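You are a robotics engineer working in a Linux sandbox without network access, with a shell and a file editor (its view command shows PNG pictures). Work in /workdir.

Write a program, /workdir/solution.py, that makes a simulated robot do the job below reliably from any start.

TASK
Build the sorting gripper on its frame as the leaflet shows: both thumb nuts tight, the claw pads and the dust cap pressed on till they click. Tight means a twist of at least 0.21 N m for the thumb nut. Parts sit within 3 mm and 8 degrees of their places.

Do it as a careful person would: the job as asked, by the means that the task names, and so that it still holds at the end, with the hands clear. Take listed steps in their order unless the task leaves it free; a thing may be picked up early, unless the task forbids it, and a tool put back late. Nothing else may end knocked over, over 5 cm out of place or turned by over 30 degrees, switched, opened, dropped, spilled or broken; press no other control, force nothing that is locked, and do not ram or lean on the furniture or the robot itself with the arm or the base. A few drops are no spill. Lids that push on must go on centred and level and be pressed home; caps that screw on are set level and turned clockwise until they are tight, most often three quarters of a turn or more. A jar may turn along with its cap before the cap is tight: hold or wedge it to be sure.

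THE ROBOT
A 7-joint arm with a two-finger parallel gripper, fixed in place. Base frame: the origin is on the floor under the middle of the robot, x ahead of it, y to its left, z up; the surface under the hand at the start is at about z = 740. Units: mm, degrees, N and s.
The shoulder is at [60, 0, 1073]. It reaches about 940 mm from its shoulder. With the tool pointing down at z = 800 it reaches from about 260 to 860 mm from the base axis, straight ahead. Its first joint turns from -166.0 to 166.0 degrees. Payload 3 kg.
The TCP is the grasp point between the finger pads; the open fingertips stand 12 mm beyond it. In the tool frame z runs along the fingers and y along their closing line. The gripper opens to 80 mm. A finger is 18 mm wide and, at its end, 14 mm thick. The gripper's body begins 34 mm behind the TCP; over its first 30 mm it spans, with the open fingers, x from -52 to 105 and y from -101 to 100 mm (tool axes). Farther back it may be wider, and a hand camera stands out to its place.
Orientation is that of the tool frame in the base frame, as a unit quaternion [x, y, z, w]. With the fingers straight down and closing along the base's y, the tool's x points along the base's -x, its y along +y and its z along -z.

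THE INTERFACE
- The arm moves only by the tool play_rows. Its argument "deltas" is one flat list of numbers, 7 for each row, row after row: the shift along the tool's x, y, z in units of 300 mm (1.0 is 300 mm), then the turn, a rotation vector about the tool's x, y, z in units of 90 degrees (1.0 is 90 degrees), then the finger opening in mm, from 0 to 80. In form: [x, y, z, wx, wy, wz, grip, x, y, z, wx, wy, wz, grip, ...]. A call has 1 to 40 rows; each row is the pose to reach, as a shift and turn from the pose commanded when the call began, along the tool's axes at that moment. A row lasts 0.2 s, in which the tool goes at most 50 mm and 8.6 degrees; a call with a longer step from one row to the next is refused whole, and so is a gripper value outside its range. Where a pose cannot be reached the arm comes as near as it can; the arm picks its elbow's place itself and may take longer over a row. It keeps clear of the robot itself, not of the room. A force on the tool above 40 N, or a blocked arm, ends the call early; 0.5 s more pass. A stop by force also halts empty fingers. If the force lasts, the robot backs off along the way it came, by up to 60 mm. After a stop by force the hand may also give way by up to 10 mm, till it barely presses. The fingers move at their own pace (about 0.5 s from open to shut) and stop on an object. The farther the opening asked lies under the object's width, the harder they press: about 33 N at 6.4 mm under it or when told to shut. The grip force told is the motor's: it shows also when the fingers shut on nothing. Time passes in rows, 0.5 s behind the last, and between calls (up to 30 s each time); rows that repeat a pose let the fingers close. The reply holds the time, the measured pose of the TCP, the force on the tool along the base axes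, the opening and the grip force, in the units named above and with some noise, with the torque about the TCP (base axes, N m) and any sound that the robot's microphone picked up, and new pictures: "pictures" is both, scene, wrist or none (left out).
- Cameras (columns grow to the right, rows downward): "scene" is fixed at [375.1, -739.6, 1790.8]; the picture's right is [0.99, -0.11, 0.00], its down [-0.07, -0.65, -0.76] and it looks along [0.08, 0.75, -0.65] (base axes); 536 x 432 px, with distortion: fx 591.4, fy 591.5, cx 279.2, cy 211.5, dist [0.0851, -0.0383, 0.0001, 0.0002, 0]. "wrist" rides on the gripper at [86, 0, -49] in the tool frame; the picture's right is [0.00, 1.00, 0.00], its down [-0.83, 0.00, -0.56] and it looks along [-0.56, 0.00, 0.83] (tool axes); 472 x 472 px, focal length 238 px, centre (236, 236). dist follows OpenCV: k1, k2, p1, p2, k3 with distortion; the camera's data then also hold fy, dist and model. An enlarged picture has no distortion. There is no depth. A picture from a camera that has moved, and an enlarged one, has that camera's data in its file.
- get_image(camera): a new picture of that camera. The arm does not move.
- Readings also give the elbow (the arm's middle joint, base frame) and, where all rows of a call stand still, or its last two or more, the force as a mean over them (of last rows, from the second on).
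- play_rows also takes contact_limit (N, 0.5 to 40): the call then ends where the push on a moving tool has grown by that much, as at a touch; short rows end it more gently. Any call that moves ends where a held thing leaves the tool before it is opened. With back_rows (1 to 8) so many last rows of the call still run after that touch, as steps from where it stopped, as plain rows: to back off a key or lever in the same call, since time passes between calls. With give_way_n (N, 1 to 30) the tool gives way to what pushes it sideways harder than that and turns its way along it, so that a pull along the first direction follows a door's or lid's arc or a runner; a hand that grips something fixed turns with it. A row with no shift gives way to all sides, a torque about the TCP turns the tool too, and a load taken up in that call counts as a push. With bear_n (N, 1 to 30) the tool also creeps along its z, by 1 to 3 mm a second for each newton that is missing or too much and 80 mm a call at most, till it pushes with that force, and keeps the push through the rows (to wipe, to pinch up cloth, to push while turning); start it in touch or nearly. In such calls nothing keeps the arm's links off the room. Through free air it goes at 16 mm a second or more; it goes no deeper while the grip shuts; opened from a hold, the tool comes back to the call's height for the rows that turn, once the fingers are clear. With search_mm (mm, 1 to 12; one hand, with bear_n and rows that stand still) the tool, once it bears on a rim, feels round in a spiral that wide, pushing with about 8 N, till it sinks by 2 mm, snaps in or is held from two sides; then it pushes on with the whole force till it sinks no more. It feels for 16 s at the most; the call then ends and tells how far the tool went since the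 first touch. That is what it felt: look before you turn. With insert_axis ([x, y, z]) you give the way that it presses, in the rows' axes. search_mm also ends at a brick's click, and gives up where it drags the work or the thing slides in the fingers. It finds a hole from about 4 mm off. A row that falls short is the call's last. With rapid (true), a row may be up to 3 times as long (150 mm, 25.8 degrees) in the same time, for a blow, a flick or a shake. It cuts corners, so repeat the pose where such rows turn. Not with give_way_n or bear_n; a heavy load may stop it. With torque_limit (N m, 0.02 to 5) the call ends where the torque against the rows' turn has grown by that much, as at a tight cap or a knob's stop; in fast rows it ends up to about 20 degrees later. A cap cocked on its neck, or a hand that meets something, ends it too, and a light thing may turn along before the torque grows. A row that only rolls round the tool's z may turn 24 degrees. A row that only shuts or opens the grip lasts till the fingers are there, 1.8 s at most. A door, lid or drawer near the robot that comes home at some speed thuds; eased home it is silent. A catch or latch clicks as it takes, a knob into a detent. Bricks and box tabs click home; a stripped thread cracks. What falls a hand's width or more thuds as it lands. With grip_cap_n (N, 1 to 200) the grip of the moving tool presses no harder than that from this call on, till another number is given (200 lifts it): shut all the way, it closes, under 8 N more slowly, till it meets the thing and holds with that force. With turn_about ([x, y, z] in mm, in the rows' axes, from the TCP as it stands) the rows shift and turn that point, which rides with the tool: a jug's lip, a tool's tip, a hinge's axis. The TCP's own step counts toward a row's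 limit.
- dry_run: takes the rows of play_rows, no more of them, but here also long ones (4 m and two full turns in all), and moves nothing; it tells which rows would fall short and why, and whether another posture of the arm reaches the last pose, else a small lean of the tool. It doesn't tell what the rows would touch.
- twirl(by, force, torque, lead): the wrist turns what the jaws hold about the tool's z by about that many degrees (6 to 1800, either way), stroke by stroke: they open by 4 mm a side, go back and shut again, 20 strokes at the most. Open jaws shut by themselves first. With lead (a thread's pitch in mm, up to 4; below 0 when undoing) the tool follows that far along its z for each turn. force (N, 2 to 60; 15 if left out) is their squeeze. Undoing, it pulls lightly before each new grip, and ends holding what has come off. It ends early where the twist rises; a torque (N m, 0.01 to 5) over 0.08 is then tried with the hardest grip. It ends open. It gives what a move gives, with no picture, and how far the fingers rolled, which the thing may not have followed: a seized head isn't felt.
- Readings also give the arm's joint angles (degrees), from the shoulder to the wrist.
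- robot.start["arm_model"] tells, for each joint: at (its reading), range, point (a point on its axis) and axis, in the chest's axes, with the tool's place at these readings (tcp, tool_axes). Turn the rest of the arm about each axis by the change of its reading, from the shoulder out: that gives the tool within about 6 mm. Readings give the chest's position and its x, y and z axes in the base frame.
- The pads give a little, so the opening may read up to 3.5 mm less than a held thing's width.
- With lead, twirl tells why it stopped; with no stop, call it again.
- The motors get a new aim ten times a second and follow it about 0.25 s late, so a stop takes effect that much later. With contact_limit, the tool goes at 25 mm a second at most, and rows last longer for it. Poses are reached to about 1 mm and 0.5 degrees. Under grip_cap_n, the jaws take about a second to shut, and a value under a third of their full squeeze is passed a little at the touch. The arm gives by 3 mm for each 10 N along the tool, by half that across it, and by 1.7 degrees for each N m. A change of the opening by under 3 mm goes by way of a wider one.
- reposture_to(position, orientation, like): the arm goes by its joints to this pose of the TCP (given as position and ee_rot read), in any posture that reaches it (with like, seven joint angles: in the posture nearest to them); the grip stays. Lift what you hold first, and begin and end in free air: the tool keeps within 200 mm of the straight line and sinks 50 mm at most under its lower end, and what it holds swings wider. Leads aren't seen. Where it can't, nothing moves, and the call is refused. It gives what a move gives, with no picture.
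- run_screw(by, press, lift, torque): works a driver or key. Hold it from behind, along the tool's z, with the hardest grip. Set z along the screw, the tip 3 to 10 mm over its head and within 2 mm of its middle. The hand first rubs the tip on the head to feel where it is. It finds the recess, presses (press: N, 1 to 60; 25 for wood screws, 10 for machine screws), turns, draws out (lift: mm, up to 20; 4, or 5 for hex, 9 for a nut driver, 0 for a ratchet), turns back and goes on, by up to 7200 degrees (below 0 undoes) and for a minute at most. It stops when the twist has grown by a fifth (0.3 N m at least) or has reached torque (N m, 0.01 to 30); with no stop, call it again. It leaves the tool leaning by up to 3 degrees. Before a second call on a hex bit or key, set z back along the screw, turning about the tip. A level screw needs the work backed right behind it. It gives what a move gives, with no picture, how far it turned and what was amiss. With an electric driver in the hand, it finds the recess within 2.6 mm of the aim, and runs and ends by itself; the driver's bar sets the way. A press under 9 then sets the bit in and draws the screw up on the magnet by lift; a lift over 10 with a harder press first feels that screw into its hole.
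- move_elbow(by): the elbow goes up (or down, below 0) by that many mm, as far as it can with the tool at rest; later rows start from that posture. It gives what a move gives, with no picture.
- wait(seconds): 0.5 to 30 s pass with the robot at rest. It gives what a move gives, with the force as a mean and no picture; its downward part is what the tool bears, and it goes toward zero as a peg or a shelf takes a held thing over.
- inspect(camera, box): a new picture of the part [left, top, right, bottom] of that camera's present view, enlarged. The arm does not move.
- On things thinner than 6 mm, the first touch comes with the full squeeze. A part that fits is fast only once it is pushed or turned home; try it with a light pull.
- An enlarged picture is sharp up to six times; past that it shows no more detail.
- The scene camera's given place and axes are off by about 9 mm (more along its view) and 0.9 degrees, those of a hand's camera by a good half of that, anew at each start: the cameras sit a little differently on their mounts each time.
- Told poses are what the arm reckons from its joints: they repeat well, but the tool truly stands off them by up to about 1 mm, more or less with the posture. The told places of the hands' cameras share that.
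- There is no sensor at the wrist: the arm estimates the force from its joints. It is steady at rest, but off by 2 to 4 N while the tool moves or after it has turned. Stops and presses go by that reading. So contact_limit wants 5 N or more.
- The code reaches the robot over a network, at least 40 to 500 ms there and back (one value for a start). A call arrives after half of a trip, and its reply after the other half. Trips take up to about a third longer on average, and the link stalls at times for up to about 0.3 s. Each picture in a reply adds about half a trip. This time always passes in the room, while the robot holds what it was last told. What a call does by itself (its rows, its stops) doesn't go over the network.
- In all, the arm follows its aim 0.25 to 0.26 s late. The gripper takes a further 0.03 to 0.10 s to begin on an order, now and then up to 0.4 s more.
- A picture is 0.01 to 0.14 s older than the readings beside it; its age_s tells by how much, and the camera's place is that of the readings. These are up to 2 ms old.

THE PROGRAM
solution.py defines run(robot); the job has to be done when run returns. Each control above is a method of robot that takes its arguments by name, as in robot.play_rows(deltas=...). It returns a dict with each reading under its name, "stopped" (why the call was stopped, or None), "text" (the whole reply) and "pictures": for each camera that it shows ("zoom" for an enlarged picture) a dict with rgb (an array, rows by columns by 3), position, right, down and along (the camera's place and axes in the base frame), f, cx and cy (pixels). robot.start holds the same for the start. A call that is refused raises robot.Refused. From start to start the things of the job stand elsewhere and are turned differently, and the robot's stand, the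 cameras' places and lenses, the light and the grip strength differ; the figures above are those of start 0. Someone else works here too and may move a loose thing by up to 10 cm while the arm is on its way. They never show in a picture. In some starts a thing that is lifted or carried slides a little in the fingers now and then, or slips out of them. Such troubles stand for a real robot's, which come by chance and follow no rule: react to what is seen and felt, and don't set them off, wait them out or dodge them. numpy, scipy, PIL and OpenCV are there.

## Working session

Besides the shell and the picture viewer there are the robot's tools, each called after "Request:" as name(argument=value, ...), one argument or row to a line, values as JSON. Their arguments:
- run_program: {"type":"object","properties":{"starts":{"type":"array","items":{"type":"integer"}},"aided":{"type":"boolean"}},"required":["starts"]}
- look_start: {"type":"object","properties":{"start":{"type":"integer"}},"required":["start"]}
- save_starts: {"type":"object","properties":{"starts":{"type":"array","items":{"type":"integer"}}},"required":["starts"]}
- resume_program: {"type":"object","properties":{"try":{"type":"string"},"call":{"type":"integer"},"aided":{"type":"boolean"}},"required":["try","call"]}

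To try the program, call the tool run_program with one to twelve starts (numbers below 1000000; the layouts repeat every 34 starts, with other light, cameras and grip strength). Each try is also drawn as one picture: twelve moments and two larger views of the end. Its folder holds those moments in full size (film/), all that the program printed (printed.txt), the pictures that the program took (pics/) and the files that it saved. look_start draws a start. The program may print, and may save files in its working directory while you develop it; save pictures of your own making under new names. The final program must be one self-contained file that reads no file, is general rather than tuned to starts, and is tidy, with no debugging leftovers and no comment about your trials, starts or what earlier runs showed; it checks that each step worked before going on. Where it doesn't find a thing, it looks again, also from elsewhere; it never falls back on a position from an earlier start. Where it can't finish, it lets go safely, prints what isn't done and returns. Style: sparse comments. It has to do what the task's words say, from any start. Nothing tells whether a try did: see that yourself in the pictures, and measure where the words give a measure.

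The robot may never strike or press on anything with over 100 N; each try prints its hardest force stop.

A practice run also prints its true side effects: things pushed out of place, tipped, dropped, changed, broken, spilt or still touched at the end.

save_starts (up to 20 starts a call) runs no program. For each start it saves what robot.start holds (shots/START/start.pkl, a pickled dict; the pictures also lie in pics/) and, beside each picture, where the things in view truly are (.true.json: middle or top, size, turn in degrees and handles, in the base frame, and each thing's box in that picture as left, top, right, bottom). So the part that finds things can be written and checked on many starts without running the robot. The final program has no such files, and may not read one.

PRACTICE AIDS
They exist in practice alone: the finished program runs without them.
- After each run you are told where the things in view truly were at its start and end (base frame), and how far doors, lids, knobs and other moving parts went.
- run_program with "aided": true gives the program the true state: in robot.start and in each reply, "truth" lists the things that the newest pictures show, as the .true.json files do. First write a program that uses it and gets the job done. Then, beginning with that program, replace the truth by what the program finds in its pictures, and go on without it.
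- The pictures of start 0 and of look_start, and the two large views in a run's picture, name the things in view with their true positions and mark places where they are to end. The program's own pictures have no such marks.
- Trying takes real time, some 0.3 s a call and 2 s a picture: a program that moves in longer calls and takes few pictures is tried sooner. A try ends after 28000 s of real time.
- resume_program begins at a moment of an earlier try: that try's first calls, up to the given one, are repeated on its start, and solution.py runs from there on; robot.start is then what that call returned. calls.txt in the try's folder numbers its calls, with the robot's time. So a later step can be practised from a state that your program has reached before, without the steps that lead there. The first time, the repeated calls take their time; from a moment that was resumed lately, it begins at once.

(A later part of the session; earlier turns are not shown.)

View /tmp/m.png

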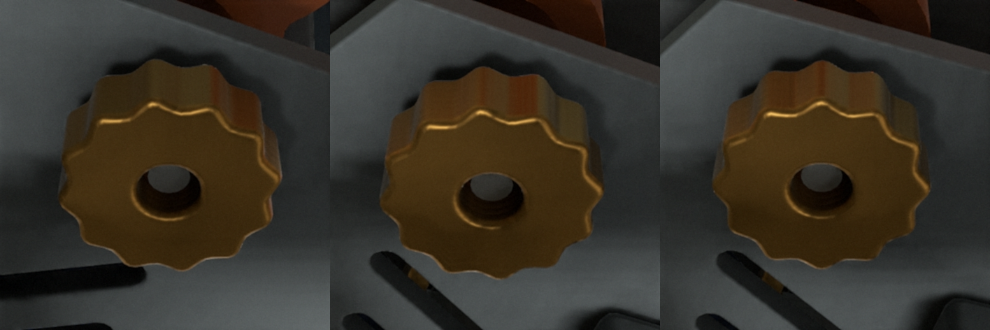

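View /workdir/runs/037_start164/film.png

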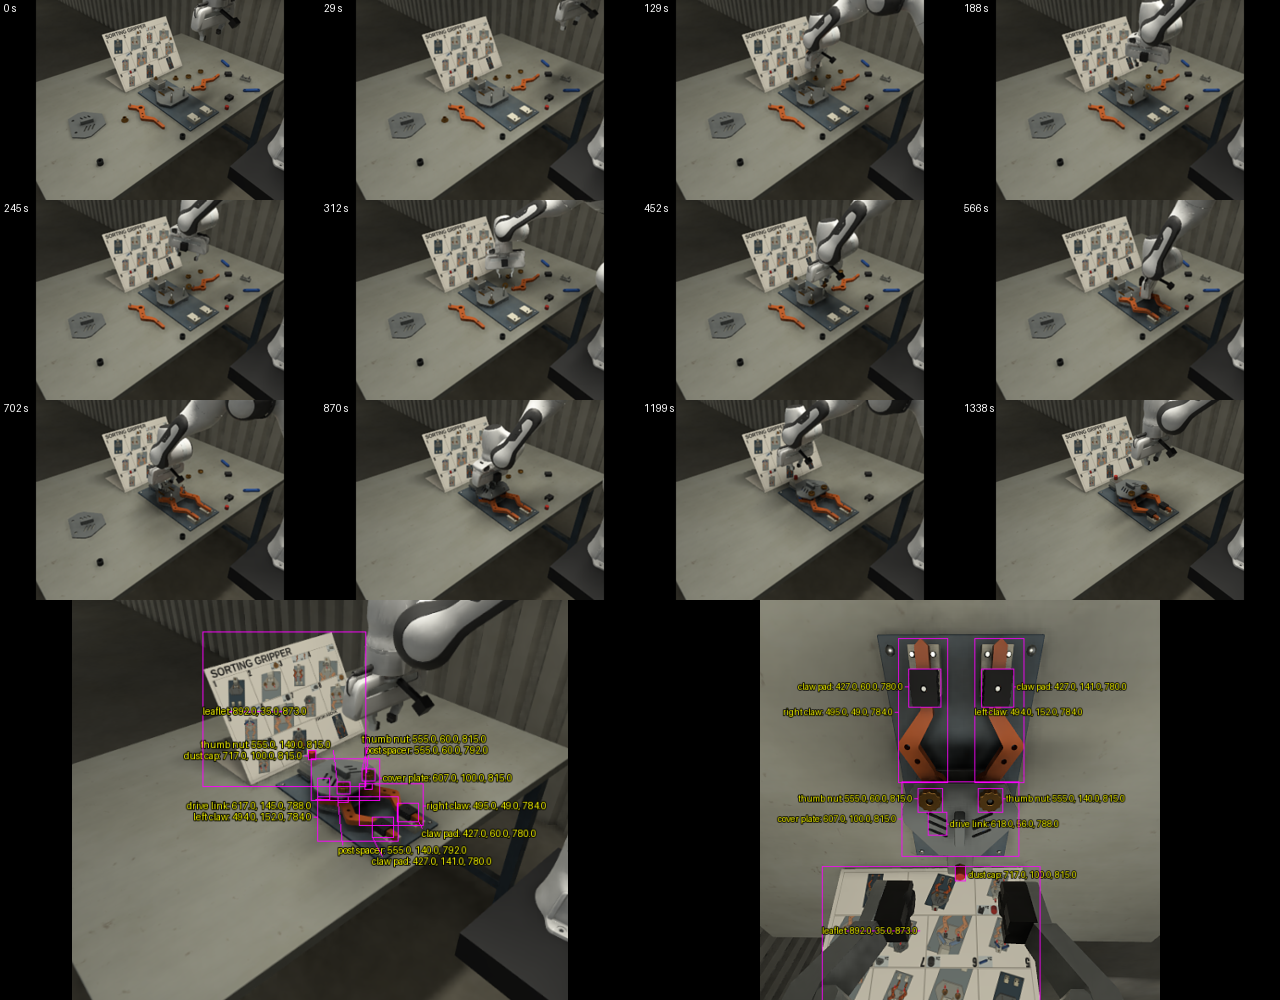

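Request:
run_program(
  starts=[171,172,174,176,177,178,180,189,194,196,197,202],
)

```text
start 171: the program ran to its end; ended at 939 s after 446 calls; force stops 0; side effects: none; picture: runs/038_start171/film.png
truly, at the start (base frame, mm): flanged bush middle [737.0, 323.0, 749.0], turned 34.0 degrees; left claw middle [539.0, 374.0, 755.0], turned -95.0 degrees; drive link middle [772.0, -74.0, 745.0], turned -56.0 degrees; post spacer middle [436.0, 472.0, 749.0], turned -85.0 degrees; flanged bush middle [375.0, -178.0, 749.0], turned -100.0 degrees; right claw middle [536.0, -15.0, 755.0], turned 86.0 degrees; drive link middle [648.0, -255.0, 745.0], turned 90.0 degrees; post spacer middle [381.0, 528.0, 749.0], turned 25.0 degrees; drive yoke middle [376.0, -111.0, 755.0], turned -28.0 degrees; cover plate middle [590.0, 514.0, 754.0], turned 170.0 degrees; claw pad middle [553.0, -153.0, 749.0], turned -134.0 degrees; thumb nut middle [457.0, -134.0, 748.0], turned -99.0 degrees; claw pad middle [815.0, -169.0, 749.0], turned -167.0 degrees; thumb nut middle [600.0, -253.0, 748.0], turned 48.0 degrees; dust cap middle [691.0, -102.0, 748.0], turned 152.0 degrees
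truly, at the end (base frame, mm): left claw middle [495.0, 202.0, 784.0], turned -90.0 degrees; drive link middle [617.0, 194.0, 788.0], turned -50.0 degrees; right claw middle [495.0, 98.0, 784.0], turned -90.0 degrees; drive link middle [617.0, 106.0, 788.0], turned -131.0 degrees; cover plate middle [608.0, 150.0, 815.0], turned -90.0 degrees; claw pad middle [427.0, 191.0, 780.0], turned -91.0 degrees; thumb nut middle [555.0, 190.0, 815.0], turned 2.0 degrees; claw pad middle [427.0, 109.0, 780.0], turned -90.0 degrees; thumb nut middle [555.0, 110.0, 815.0], turned 151.0 degrees; dust cap middle [717.0, 150.0, 815.0], turned 141.0 degrees
The gripper is built.

start 172: the program ran to its end; ended at 972 s after 456 calls; force stops 0; side effects: none; picture: runs/038_start172/film.png
truly, at the start (base frame, mm): flanged bush middle [775.0, 303.0, 749.0], turned 88.0 degrees; left claw middle [583.0, 316.0, 755.0], turned -83.0 degrees; drive link middle [794.0, -115.0, 745.0], turned -162.0 degrees; post spacer middle [576.0, 405.0, 749.0], turned -111.0 degrees; flanged bush middle [745.0, -35.0, 749.0], turned 97.0 degrees; right claw middle [591.0, -49.0, 755.0], turned -97.0 degrees; drive link middle [623.0, -276.0, 745.0], turned -100.0 degrees; post spacer middle [526.0, 516.0, 749.0], turned -46.0 degrees; drive yoke middle [645.0, -190.0, 755.0], turned 20.0 degrees; cover plate middle [705.0, 603.0, 754.0], turned -46.0 degrees; claw pad middle [766.0, -313.0, 749.0], turned 69.0 degrees; thumb nut middle [770.0, -211.0, 748.0], turned -77.0 degrees; claw pad middle [838.0, -43.0, 749.0], turned -174.0 degrees; thumb nut middle [474.0, -180.0, 748.0], turned 38.0 degrees; dust cap middle [609.0, -138.0, 748.0], turned -103.0 degrees
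truly, at the end (base frame, mm): left claw middle [595.0, 202.0, 784.0], turned -90.0 degrees; drive link middle [718.0, 194.0, 788.0], turned 131.0 degrees; right claw middle [594.0, 98.0, 784.0], turned -90.0 degrees; drive link middle [718.0, 106.0, 788.0], turned -131.0 degrees; cover plate middle [708.0, 150.0, 815.0], turned -90.0 degrees; claw pad middle [526.0, 109.0, 780.0], turned 90.0 degrees; thumb nut middle [655.0, 110.0, 815.0], turned 35.0 degrees; claw pad middle [527.0, 191.0, 780.0], turned 90.0 degrees; thumb nut middle [655.0, 190.0, 815.0], turned 155.0 degrees; dust cap middle [817.0, 150.0, 815.0], turned -115.0 degrees
The gripper is built.

start 174: the program ran to its end; ended at 763 s after 419 calls; force stops 0; side effects: none; picture: runs/038_start174/film.png
truly, at the start (base frame, mm): flanged bush middle [324.0, 234.0, 749.0], turned 127.0 degrees; left claw middle [609.0, 323.0, 755.0], turned 86.0 degrees; drive link middle [668.0, -289.0, 745.0], turned 164.0 degrees; post spacer middle [374.0, 239.0, 749.0], turned 94.0 degrees; flanged bush middle [677.0, -34.0, 749.0], turned 17.0 degrees; right claw middle [488.0, -89.0, 755.0], turned -103.0 degrees; drive link middle [350.0, -295.0, 745.0], turned 173.0 degrees; post spacer middle [604.0, 508.0, 749.0], turned -4.0 degrees; drive yoke middle [542.0, -204.0, 755.0], turned -31.0 degrees; cover plate middle [363.0, 551.0, 754.0], turned -53.0 degrees; claw pad middle [510.0, -289.0, 749.0], turned 175.0 degrees; thumb nut middle [442.0, -205.0, 748.0], turned 56.0 degrees; claw pad middle [394.0, -378.0, 749.0], turned 64.0 degrees; thumb nut middle [651.0, -91.0, 748.0], turned 61.0 degrees; dust cap middle [701.0, -143.0, 748.0], turned -167.0 degrees
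truly, at the end (base frame, mm): left claw middle [444.0, 153.0, 784.0], turned -90.0 degrees; drive link middle [567.0, 144.0, 788.0], turned 130.0 degrees; right claw middle [444.0, 48.0, 784.0], turned -90.0 degrees; drive link middle [567.0, 56.0, 788.0], turned -131.0 degrees; cover plate middle [558.0, 101.0, 815.0], turned -89.0 degrees; claw pad middle [376.0, 141.0, 780.0], turned -91.0 degrees; thumb nut middle [505.0, 60.0, 815.0], turned 147.0 degrees; claw pad middle [377.0, 59.0, 780.0], turned 90.0 degrees; thumb nut middle [505.0, 140.0, 815.0], turned 149.0 degrees; dust cap middle [667.0, 100.0, 815.0], turned -175.0 degrees
The gripper is built.

start 176: the program ran to its end; ended at 1195 s after 591 calls; force stops 0; side effects: none; picture: runs/038_start176/film.png
truly, at the start (base frame, mm): flanged bush middle [840.0, 356.0, 749.0], turned 120.0 degrees; left claw middle [560.0, 368.0, 755.0], turned 97.0 degrees; drive link middle [460.0, -219.0, 745.0], turned 41.0 degrees; post spacer middle [469.0, 560.0, 749.0], turned -2.0 degrees; flanged bush middle [546.0, -169.0, 749.0], turned -18.0 degrees; right claw middle [511.0, -44.0, 755.0], turned -108.0 degrees; drive link middle [708.0, -101.0, 745.0], turned -3.0 degrees; post spacer middle [529.0, 514.0, 749.0], turned -167.0 degrees; drive yoke middle [771.0, 25.0, 755.0], turned 151.0 degrees; cover plate middle [646.0, 582.0, 754.0], turned 101.0 degrees; claw pad middle [640.0, -361.0, 749.0], turned 125.0 degrees; thumb nut middle [730.0, -36.0, 748.0], turned -3.0 degrees; claw pad middle [464.0, -320.0, 749.0], turned -173.0 degrees; thumb nut middle [704.0, -192.0, 748.0], turned -28.0 degrees; dust cap middle [541.0, -286.0, 748.0], turned -108.0 degrees
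truly, at the end (base frame, mm): left claw middle [544.0, 201.0, 784.0], turned -90.0 degrees; right claw middle [545.0, 98.0, 784.0], turned -90.0 degrees; drive link middle [667.0, 193.0, 788.0], turned -50.0 degrees; cover plate middle [658.0, 151.0, 815.0], turned -89.0 degrees; claw pad middle [477.0, 109.0, 780.0], turned 90.0 degrees; thumb nut middle [605.0, 190.0, 815.0], turned 97.0 degrees; claw pad middle [477.0, 189.0, 780.0], turned -90.0 degrees; thumb nut middle [605.0, 110.0, 815.0], turned 62.0 degrees; dust cap middle [767.0, 150.0, 815.0], turned -101.0 degrees
right spacer: it slipped out of the fingers
right spacer: it slipped out of the fingers
right pad: it slipped out of the fingers
The gripper is built.

start 177: the program ran to its end; ended at 827 s after 446 calls; force stops 0; side effects: none; picture: runs/038_start177/film.png
truly, at the start (base frame, mm): flanged bush middle [689.0, 336.0, 749.0], turned -4.0 degrees; left claw middle [524.0, 316.0, 755.0], turned -85.0 degrees; drive link middle [495.0, -281.0, 745.0], turned -21.0 degrees; post spacer middle [404.0, 487.0, 749.0], turned -101.0 degrees; flanged bush middle [462.0, -157.0, 749.0], turned -127.0 degrees; right claw middle [469.0, -25.0, 755.0], turned -91.0 degrees; drive link middle [776.0, -353.0, 745.0], turned -126.0 degrees; post spacer middle [747.0, 275.0, 749.0], turned -115.0 degrees; drive yoke middle [823.0, -124.0, 755.0], turned -123.0 degrees; cover plate middle [662.0, 475.0, 754.0], turned 88.0 degrees; claw pad middle [608.0, -156.0, 749.0], turned -21.0 degrees; thumb nut middle [751.0, -132.0, 748.0], turned 26.0 degrees; claw pad middle [402.0, -293.0, 749.0], turned 127.0 degrees; thumb nut middle [558.0, -97.0, 748.0], turned 105.0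 degrees; dust cap middle [445.0, -105.0, 748.0], turned -55.0 degrees
truly, at the end (base frame, mm): left claw middle [494.0, 202.0, 784.0], turned -90.0 degrees; drive link middle [618.0, 194.0, 788.0], turned -49.0 degrees; right claw middle [495.0, 97.0, 784.0], turned -90.0 degrees; drive link middle [618.0, 106.0, 788.0], turned -131.0 degrees; cover plate middle [608.0, 149.0, 815.0], turned -90.0 degrees; claw pad middle [426.0, 191.0, 780.0], turned -91.0 degrees; thumb nut middle [555.0, 110.0, 815.0], turned 122.0 degrees; claw pad middle [427.0, 109.0, 780.0], turned 89.0 degrees; thumb nut middle [555.0, 190.0, 815.0], turned -147.0 degrees; dust cap middle [717.0, 150.0, 815.0], turned -57.0 degrees; leaflet middle [889.0, 225.0, 873.0], turned -91.0 degrees
The gripper is built.

start 178: the program ran to its end; ended at 930 s after 457 calls; force stops 0; side effects: none; picture: runs/038_start178/film.png
truly, at the start (base frame, mm): flanged bush middle [441.0, 580.0, 749.0], turned 71.0 degrees; left claw middle [320.0, 461.0, 755.0], turned -25.0 degrees; drive link middle [589.0, 24.0, 745.0], turned 70.0 degrees; post spacer middle [352.0, 710.0, 749.0], turned 132.0 degrees; flanged bush middle [706.0, 346.0, 749.0], turned 123.0 degrees; right claw middle [579.0, 245.0, 755.0], turned -57.0 degrees; drive link middle [768.0, 238.0, 745.0], turned -92.0 degrees; post spacer middle [147.0, 527.0, 749.0], turned 77.0 degrees; drive yoke middle [647.0, 166.0, 755.0], turned -94.0 degrees; cover plate middle [219.0, 660.0, 754.0], turned -133.0 degrees; claw pad middle [776.0, 24.0, 749.0], turned 178.0 degrees; thumb nut middle [458.0, 143.0, 748.0], turned -107.0 degrees; claw pad middle [721.0, -112.0, 749.0], turned -127.0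 degrees; thumb nut middle [723.0, 74.0, 748.0], turned 119.0 degrees; dust cap middle [647.0, -115.0, 748.0], turned 111.0 degrees
truly, at the end (base frame, mm): left claw middle [348.0, 351.0, 784.0], turned -45.0 degrees; drive link middle [503.0, 370.0, 788.0], turned 94.0 degrees; right claw middle [421.0, 278.0, 784.0], turned -45.0 degrees; drive link middle [441.0, 432.0, 788.0], turned 175.0 degrees; cover plate middle [465.0, 394.0, 815.0], turned -45.0 degrees; claw pad middle [308.0, 295.0, 780.0], turned 134.0 degrees; thumb nut middle [400.0, 385.0, 815.0], turned -17.0 degrees; claw pad middle [365.0, 238.0, 780.0], turned -46.0 degrees; thumb nut middle [456.0, 329.0, 815.0], turned -81.0 degrees; dust cap middle [542.0, 472.0, 815.0], turned 147.0 degrees; leaflet middle [664.0, 593.0, 873.0], turned -45.0 degrees
right nut: it slipped out of the fingers
The gripper is built.

start 180: the program ran to its end; ended at 963 s after 458 calls; force stops 0; side effects: none; picture: runs/038_start180/film.png
truly, at the start (base frame, mm): flanged bush middle [720.0, 241.0, 749.0], turned -147.0 degrees; left claw middle [423.0, 270.0, 755.0], turned -47.0 degrees; drive link middle [619.0, -229.0, 745.0], turned 101.0 degrees; post spacer middle [630.0, 321.0, 749.0], turned 165.0 degrees; flanged bush middle [708.0, -314.0, 749.0], turned -44.0 degrees; right claw middle [539.0, -77.0, 755.0], turned -90.0 degrees; drive link middle [414.0, -330.0, 745.0], turned 89.0 degrees; post spacer middle [783.0, 371.0, 749.0], turned 179.0 degrees; drive yoke middle [709.0, -146.0, 755.0], turned -178.0 degrees; cover plate middle [459.0, 503.0, 754.0], turned 160.0 degrees; claw pad middle [802.0, -207.0, 749.0], turned 15.0 degrees; thumb nut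 middle [552.0, -186.0, 748.0], turned -159.0 degrees; claw pad middle [678.0, -229.0, 749.0], turned 88.0 degrees; thumb nut middle [439.0, -210.0, 748.0], turned 35.0 degrees; dust cap middle [522.0, -19.0, 748.0], turned 14.0 degrees
truly, at the end (base frame, mm): left claw middle [495.0, 152.0, 784.0], turned -90.0 degrees; drive link middle [617.0, 144.0, 788.0], turned 130.0 degrees; right claw middle [495.0, 48.0, 784.0], turned -90.0 degrees; drive link middle [618.0, 55.0, 788.0], turned -131.0 degrees; cover plate middle [608.0, 99.0, 815.0], turned -90.0 degrees; claw pad middle [428.0, 59.0, 780.0], turned 89.0 degrees; thumb nut middle [555.0, 140.0, 815.0], turned -60.0 degrees; claw pad middle [427.0, 141.0, 780.0], turned 89.0 degrees; thumb nut middle [555.0, 60.0, 815.0], turned 117.0 degrees; dust cap middle [717.0, 100.0, 815.0], turned -77.0 degrees; leaflet middle [897.0, 112.0, 873.0], turned -99.0 degrees
right claw: the fingers did not get round it
The gripper is built.

start 189: the program ran to its end; ended at 1002 s after 493 calls; force stops 0; side effects: none; picture: runs/038_start189/film.png
truly, at the start (base frame, mm): flanged bush middle [583.0, 481.0, 749.0], turned -137.0 degrees; left claw middle [315.0, 710.0, 755.0], turned -46.0 degrees; drive link middle [756.0, 339.0, 745.0], turned -11.0 degrees; post spacer middle [5.0, 645.0, 749.0], turned -157.0 degrees; flanged bush middle [327.0, 294.0, 749.0], turned -67.0 degrees; right claw middle [460.0, 380.0, 755.0], turned -43.0 degrees; drive link middle [521.0, 189.0, 745.0], turned -108.0 degrees; post spacer middle [125.0, 489.0, 749.0], turned 48.0 degrees; drive yoke middle [649.0, 357.0, 755.0], turned 116.0 degrees; claw pad middle [488.0, 297.0, 749.0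], turned -110.0 degrees; thumb nut middle [558.0, 133.0, 748.0], turned -123.0 degrees; claw pad middle [390.0, 225.0, 749.0], turned 30.0 degrees; thumb nut middle [582.0, 259.0, 748.0], turned -165.0 degrees; dust cap middle [746.0, 145.0, 748.0], turned 161.0 degrees; leaflet middle [633.0, 657.0, 873.0], turned -45.0 degrees
truly, at the end (base frame, mm): left claw middle [277.0, 492.0, 784.0], turned -46.0 degrees; drive link middle [433.0, 512.0, 788.0], turned 94.0 degrees; right claw middle [352.0, 419.0, 784.0], turned -45.0 degrees; drive link middle [371.0, 573.0, 788.0], turned 176.0 degrees; cover plate middle [394.0, 536.0, 815.0], turned -45.0 degrees; claw pad middle [296.0, 380.0, 780.0], turned -45.0 degrees; thumb nut middle [385.0, 470.0, 815.0], turned -15.0 degrees; claw pad middle [237.0, 437.0, 780.0], turned -46.0 degrees; thumb nut middle [329.0, 527.0, 815.0], turned -45.0 degrees; dust cap middle [472.0, 613.0, 815.0], turned 176.0 degrees; leaflet middle [633.0, 657.0, 873.0], turned -45.0 degrees
left nut: it slipped out of the fingers
The gripper is built.

start 194: the program ran to its end; ended at 986 s after 465 calls; force stops 0; side effects: none; picture: runs/038_start194/film.png
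truly, at the start (base frame, mm): flanged bush middle [826.0, 379.0, 749.0], turned -114.0 degrees; left claw middle [653.0, 331.0, 755.0], turned 103.0 degrees; drive link middle [803.0, -305.0, 745.0], turned 123.0 degrees; post spacer middle [533.0, 596.0, 749.0], turned 161.0 degrees; flanged bush middle [591.0, -120.0, 749.0], turned 6.0 degrees; right claw middle [587.0, -47.0, 755.0], turned -95.0 degrees; drive link middle [752.0, -85.0, 745.0], turned 91.0 degrees; post spacer middle [617.0, 427.0, 749.0], turned 103.0 degrees; drive yoke middle [611.0, -232.0, 755.0], turned -17.0 degrees; cover plate middle [764.0, 528.0, 754.0], turned -126.0 degrees; claw pad middle [531.0, -169.0, 749.0], turned -174.0 degrees; thumb nut middle [616.0, -397.0, 748.0], turned -103.0 degrees; claw pad middle [520.0, -338.0, 749.0], turned -56.0 degrees; thumb nut middle [803.0, -61.0, 748.0], turned 100.0 degrees; dust cap middle [697.0, -230.0, 748.0], turned -10.0 degrees
truly, at the end (base frame, mm): left claw middle [594.0, 202.0, 784.0], turned -90.0 degrees; right claw middle [595.0, 98.0, 784.0], turned -90.0 degrees; cover plate middle [708.0, 151.0, 815.0], turned -90.0 degrees; claw pad middle [527.0, 191.0, 780.0], turned -91.0 degrees; thumb nut middle [655.0, 110.0, 815.0], turned 29.0 degrees; claw pad middle [527.0, 110.0, 780.0], turned -90.0 degrees; thumb nut middle [655.0, 190.0, 815.0], turned 180.0 degrees; dust cap middle [817.0, 150.0, 815.0], turned -10.0 degrees; leaflet middle [976.0, 177.0, 873.0], turned -92.0 degrees
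The gripper is built.

start 196: the program ran to its end; ended at 1096 s after 508 calls; force stops 0; side effects: none; picture: runs/038_start196/film.png
truly, at the start (base frame, mm): flanged bush middle [681.0, 471.0, 749.0], turned 105.0 degrees; left claw middle [557.0, 367.0, 755.0], turned -99.0 degrees; drive link middle [342.0, -74.0, 745.0], turned 134.0 degrees; post spacer middle [511.0, 503.0, 749.0], turned -37.0 degrees; flanged bush middle [541.0, 85.0, 749.0], turned 43.0 degrees; right claw middle [489.0, 23.0, 755.0], turned -90.0 degrees; drive link middle [651.0, -131.0, 745.0], turned 55.0 degrees; post spacer middle [513.0, 456.0, 749.0], turned 129.0 degrees; drive yoke middle [669.0, 36.0, 755.0], turned 163.0 degrees; cover plate middle [550.0, 629.0, 754.0], turned -12.0 degrees; claw pad middle [533.0, -275.0, 749.0], turned 137.0 degrees; thumb nut middle [649.0, -35.0, 748.0], turned 156.0 degrees; claw pad middle [472.0, -259.0, 749.0], turned -37.0 degrees; thumb nut middle [814.0, -42.0, 748.0], turned 66.0 degrees; dust cap middle [679.0, -254.0, 748.0], turned -108.0 degrees
truly, at the end (base frame, mm): left claw middle [444.0, 252.0, 784.0], turned -90.0 degrees; right claw middle [444.0, 148.0, 784.0], turned -90.0 degrees; drive link middle [568.0, 244.0, 788.0], turned -49.0 degrees; post spacer middle [505.0, 240.0, 792.0], turned 68.0 degrees; cover plate middle [558.0, 199.0, 815.0], turned -90.0 degrees; claw pad middle [377.0, 159.0, 780.0], turned 90.0 degrees; thumb nut middle [505.0, 240.0, 815.0], turned -120.0 degrees; claw pad middle [376.0, 241.0, 780.0], turned -91.0 degrees; thumb nut middle [505.0, 160.0, 815.0], turned 150.0 degrees; dust cap middle [667.0, 200.0, 815.0], turned -109.0 degrees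; leaflet middle [836.0, 211.0, 873.0], turned -87.0 degrees
right link: the fingers did not get round it
The gripper is built.

start 197: the program ran to its end; ended at 1018 s after 466 calls; force stops 0; side effects: none; picture: runs/038_start197/film.png
truly, at the start (base frame, mm): flanged bush middle [757.0, 529.0, 749.0], turned -141.0 degrees; left claw middle [590.0, 375.0, 755.0], turned -93.0 degrees; drive link middle [568.0, -141.0, 745.0], turned -179.0 degrees; post spacer middle [448.0, 529.0, 749.0], turned 77.0 degrees; flanged bush middle [809.0, 41.0, 749.0], turned -175.0 degrees; right claw middle [551.0, 3.0, 755.0], turned -84.0 degrees; drive link middle [566.0, -334.0, 745.0], turned 35.0 degrees; post spacer middle [427.0, 451.0, 749.0], turned 50.0 degrees; drive yoke middle [583.0, -227.0, 755.0], turned -24.0 degrees; cover plate middle [604.0, 516.0, 754.0], turned 173.0 degrees; claw pad middle [780.0, -45.0, 749.0], turned 83.0 degrees; thumb nut middle [658.0, -206.0, 748.0], turned 108.0 degrees; claw pad middle [738.0, -106.0, 749.0], turned -153.0 degrees; thumb nut middle [754.0, 69.0, 748.0], turned -105.0 degrees; dust cap middle [445.0, -70.0, 748.0], turned -157.0 degrees
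truly, at the end (base frame, mm): left claw middle [545.0, 252.0, 784.0], turned -90.0 degrees; drive link middle [668.0, 244.0, 788.0], turned 131.0 degrees; right claw middle [544.0, 148.0, 784.0], turned -90.0 degrees; drive link middle [668.0, 156.0, 788.0], turned 49.0 degrees; cover plate middle [658.0, 200.0, 815.0], turned -90.0 degrees; claw pad middle [477.0, 241.0, 780.0], turned 89.0 degrees; thumb nut middle [605.0, 160.0, 815.0], turned -152.0 degrees; claw pad middle [477.0, 159.0, 780.0], turned -91.0 degrees; thumb nut middle [605.0, 240.0, 815.0], turned -92.0 degrees; dust cap middle [767.0, 200.0, 815.0], turned -168.0 degrees
cover: it slipped out of the fingers
The gripper is built.

start 202: the program ran to its end; ended at 1230 s after 631 calls; force stops 0; side effects: none; picture: runs/038_start202/film.png
truly, at the start (base frame, mm): flanged bush middle [533.0, 348.0, 749.0], turned -176.0 degrees; left claw middle [386.0, 373.0, 755.0], turned -93.0 degrees; drive link middle [231.0, -73.0, 745.0], turned -114.0 degrees; post spacer middle [236.0, 551.0, 749.0], turned -73.0 degrees; flanged bush middle [488.0, 58.0, 749.0], turned -35.0 degrees; right claw middle [423.0, -22.0, 755.0], turned -90.0 degrees; drive link middle [622.0, -105.0, 745.0], turned -27.0 degrees; post spacer middle [230.0, 604.0, 749.0], turned 146.0 degrees; drive yoke middle [311.0, -147.0, 755.0], turned 149.0 degrees; cover plate middle [576.0, 531.0, 754.0], turned 165.0 degrees; claw pad middle [538.0, -153.0, 749.0], turned 161.0 degrees; thumb nut middle [283.0, -278.0, 748.0], turned 33.0 degrees; claw pad middle [582.0, -223.0, 749.0], turned 22.0 degrees; thumb nut middle [418.0, -187.0, 748.0], turned -131.0 degrees; dust cap middle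 [248.0, 10.0, 748.0], turned -169.0 degrees
truly, at the end (base frame, mm): left claw middle [345.0, 251.0, 784.0], turned -90.0 degrees; drive link middle [468.0, 156.0, 788.0], turned -131.0 degrees; post spacer middle [405.0, 239.0, 792.0], turned -158.0 degrees; right claw middle [344.0, 148.0, 784.0], turned -90.0 degrees; drive link middle [468.0, 244.0, 788.0], turned -49.0 degrees; cover plate middle [458.0, 200.0, 815.0], turned -90.0 degrees; claw pad middle [277.0, 240.0, 780.0], turned 90.0 degrees; thumb nut middle [405.0, 240.0, 815.0], turned -178.0 degrees; claw pad middle [276.0, 159.0, 780.0], turned 90.0 degrees; thumb nut middle [405.0, 160.0, 815.0], turned -25.0 degrees; dust cap middle [567.0, 200.0, 815.0], turned -176.0 degrees; leaflet middle [742.0, 174.0, 873.0], turned -92.0 degrees
yoke: the fingers did not get round it
right link: it is not where it was
left nut: it slipped out of the fingers
The gripper is built.
```

```bash
cd /workdir && cmp solution.py dev/final_b.py && echo unchanged; grep -n "#" solution.py | grep -v -- "-----"; grep -n -E "print\(|open\(|import " solution.py; cat runs/03[78]_*/printed.txt | sed 's/^[a-z ]*: //' | sort | uniq -c | cut -c1-70; grep -l slipped runs/03[78]_*/printed.txt | wc -l
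```

```text
unchanged
224:# Frame axes: origin on the table midway between the posts, y towards the air cylinder.
289:# The leaflet is a leaning board; its axes start at the middle of its lower edge, y to the back.
1039:    # ---- moving
1100:    # ---- looking
6:from contextlib import suppress
7:from functools import cached_property, lru_cache, partial
8:from itertools import product
10:import cv2
11:import numpy as np
12:from scipy.spatial.transform import Rotation
1894:                print(f'{step.name}: {setback}')
1922:            print(f'Stopped: {trouble}')
1924:    print('Not done: ' + ', '.join(missing) if missing else 'The gripper is built.')
      1 Not done: left bush, right bush, left claw, right claw, yoke, 
      1 Stopped: gave up on the left bush
     23 The gripper is built.
      1 it is not seen on its seat
      6 it is not where it was
     17 it slipped out of the fingers
      3 the fingers did not get round it
      7 the hand cannot get at it
10
```

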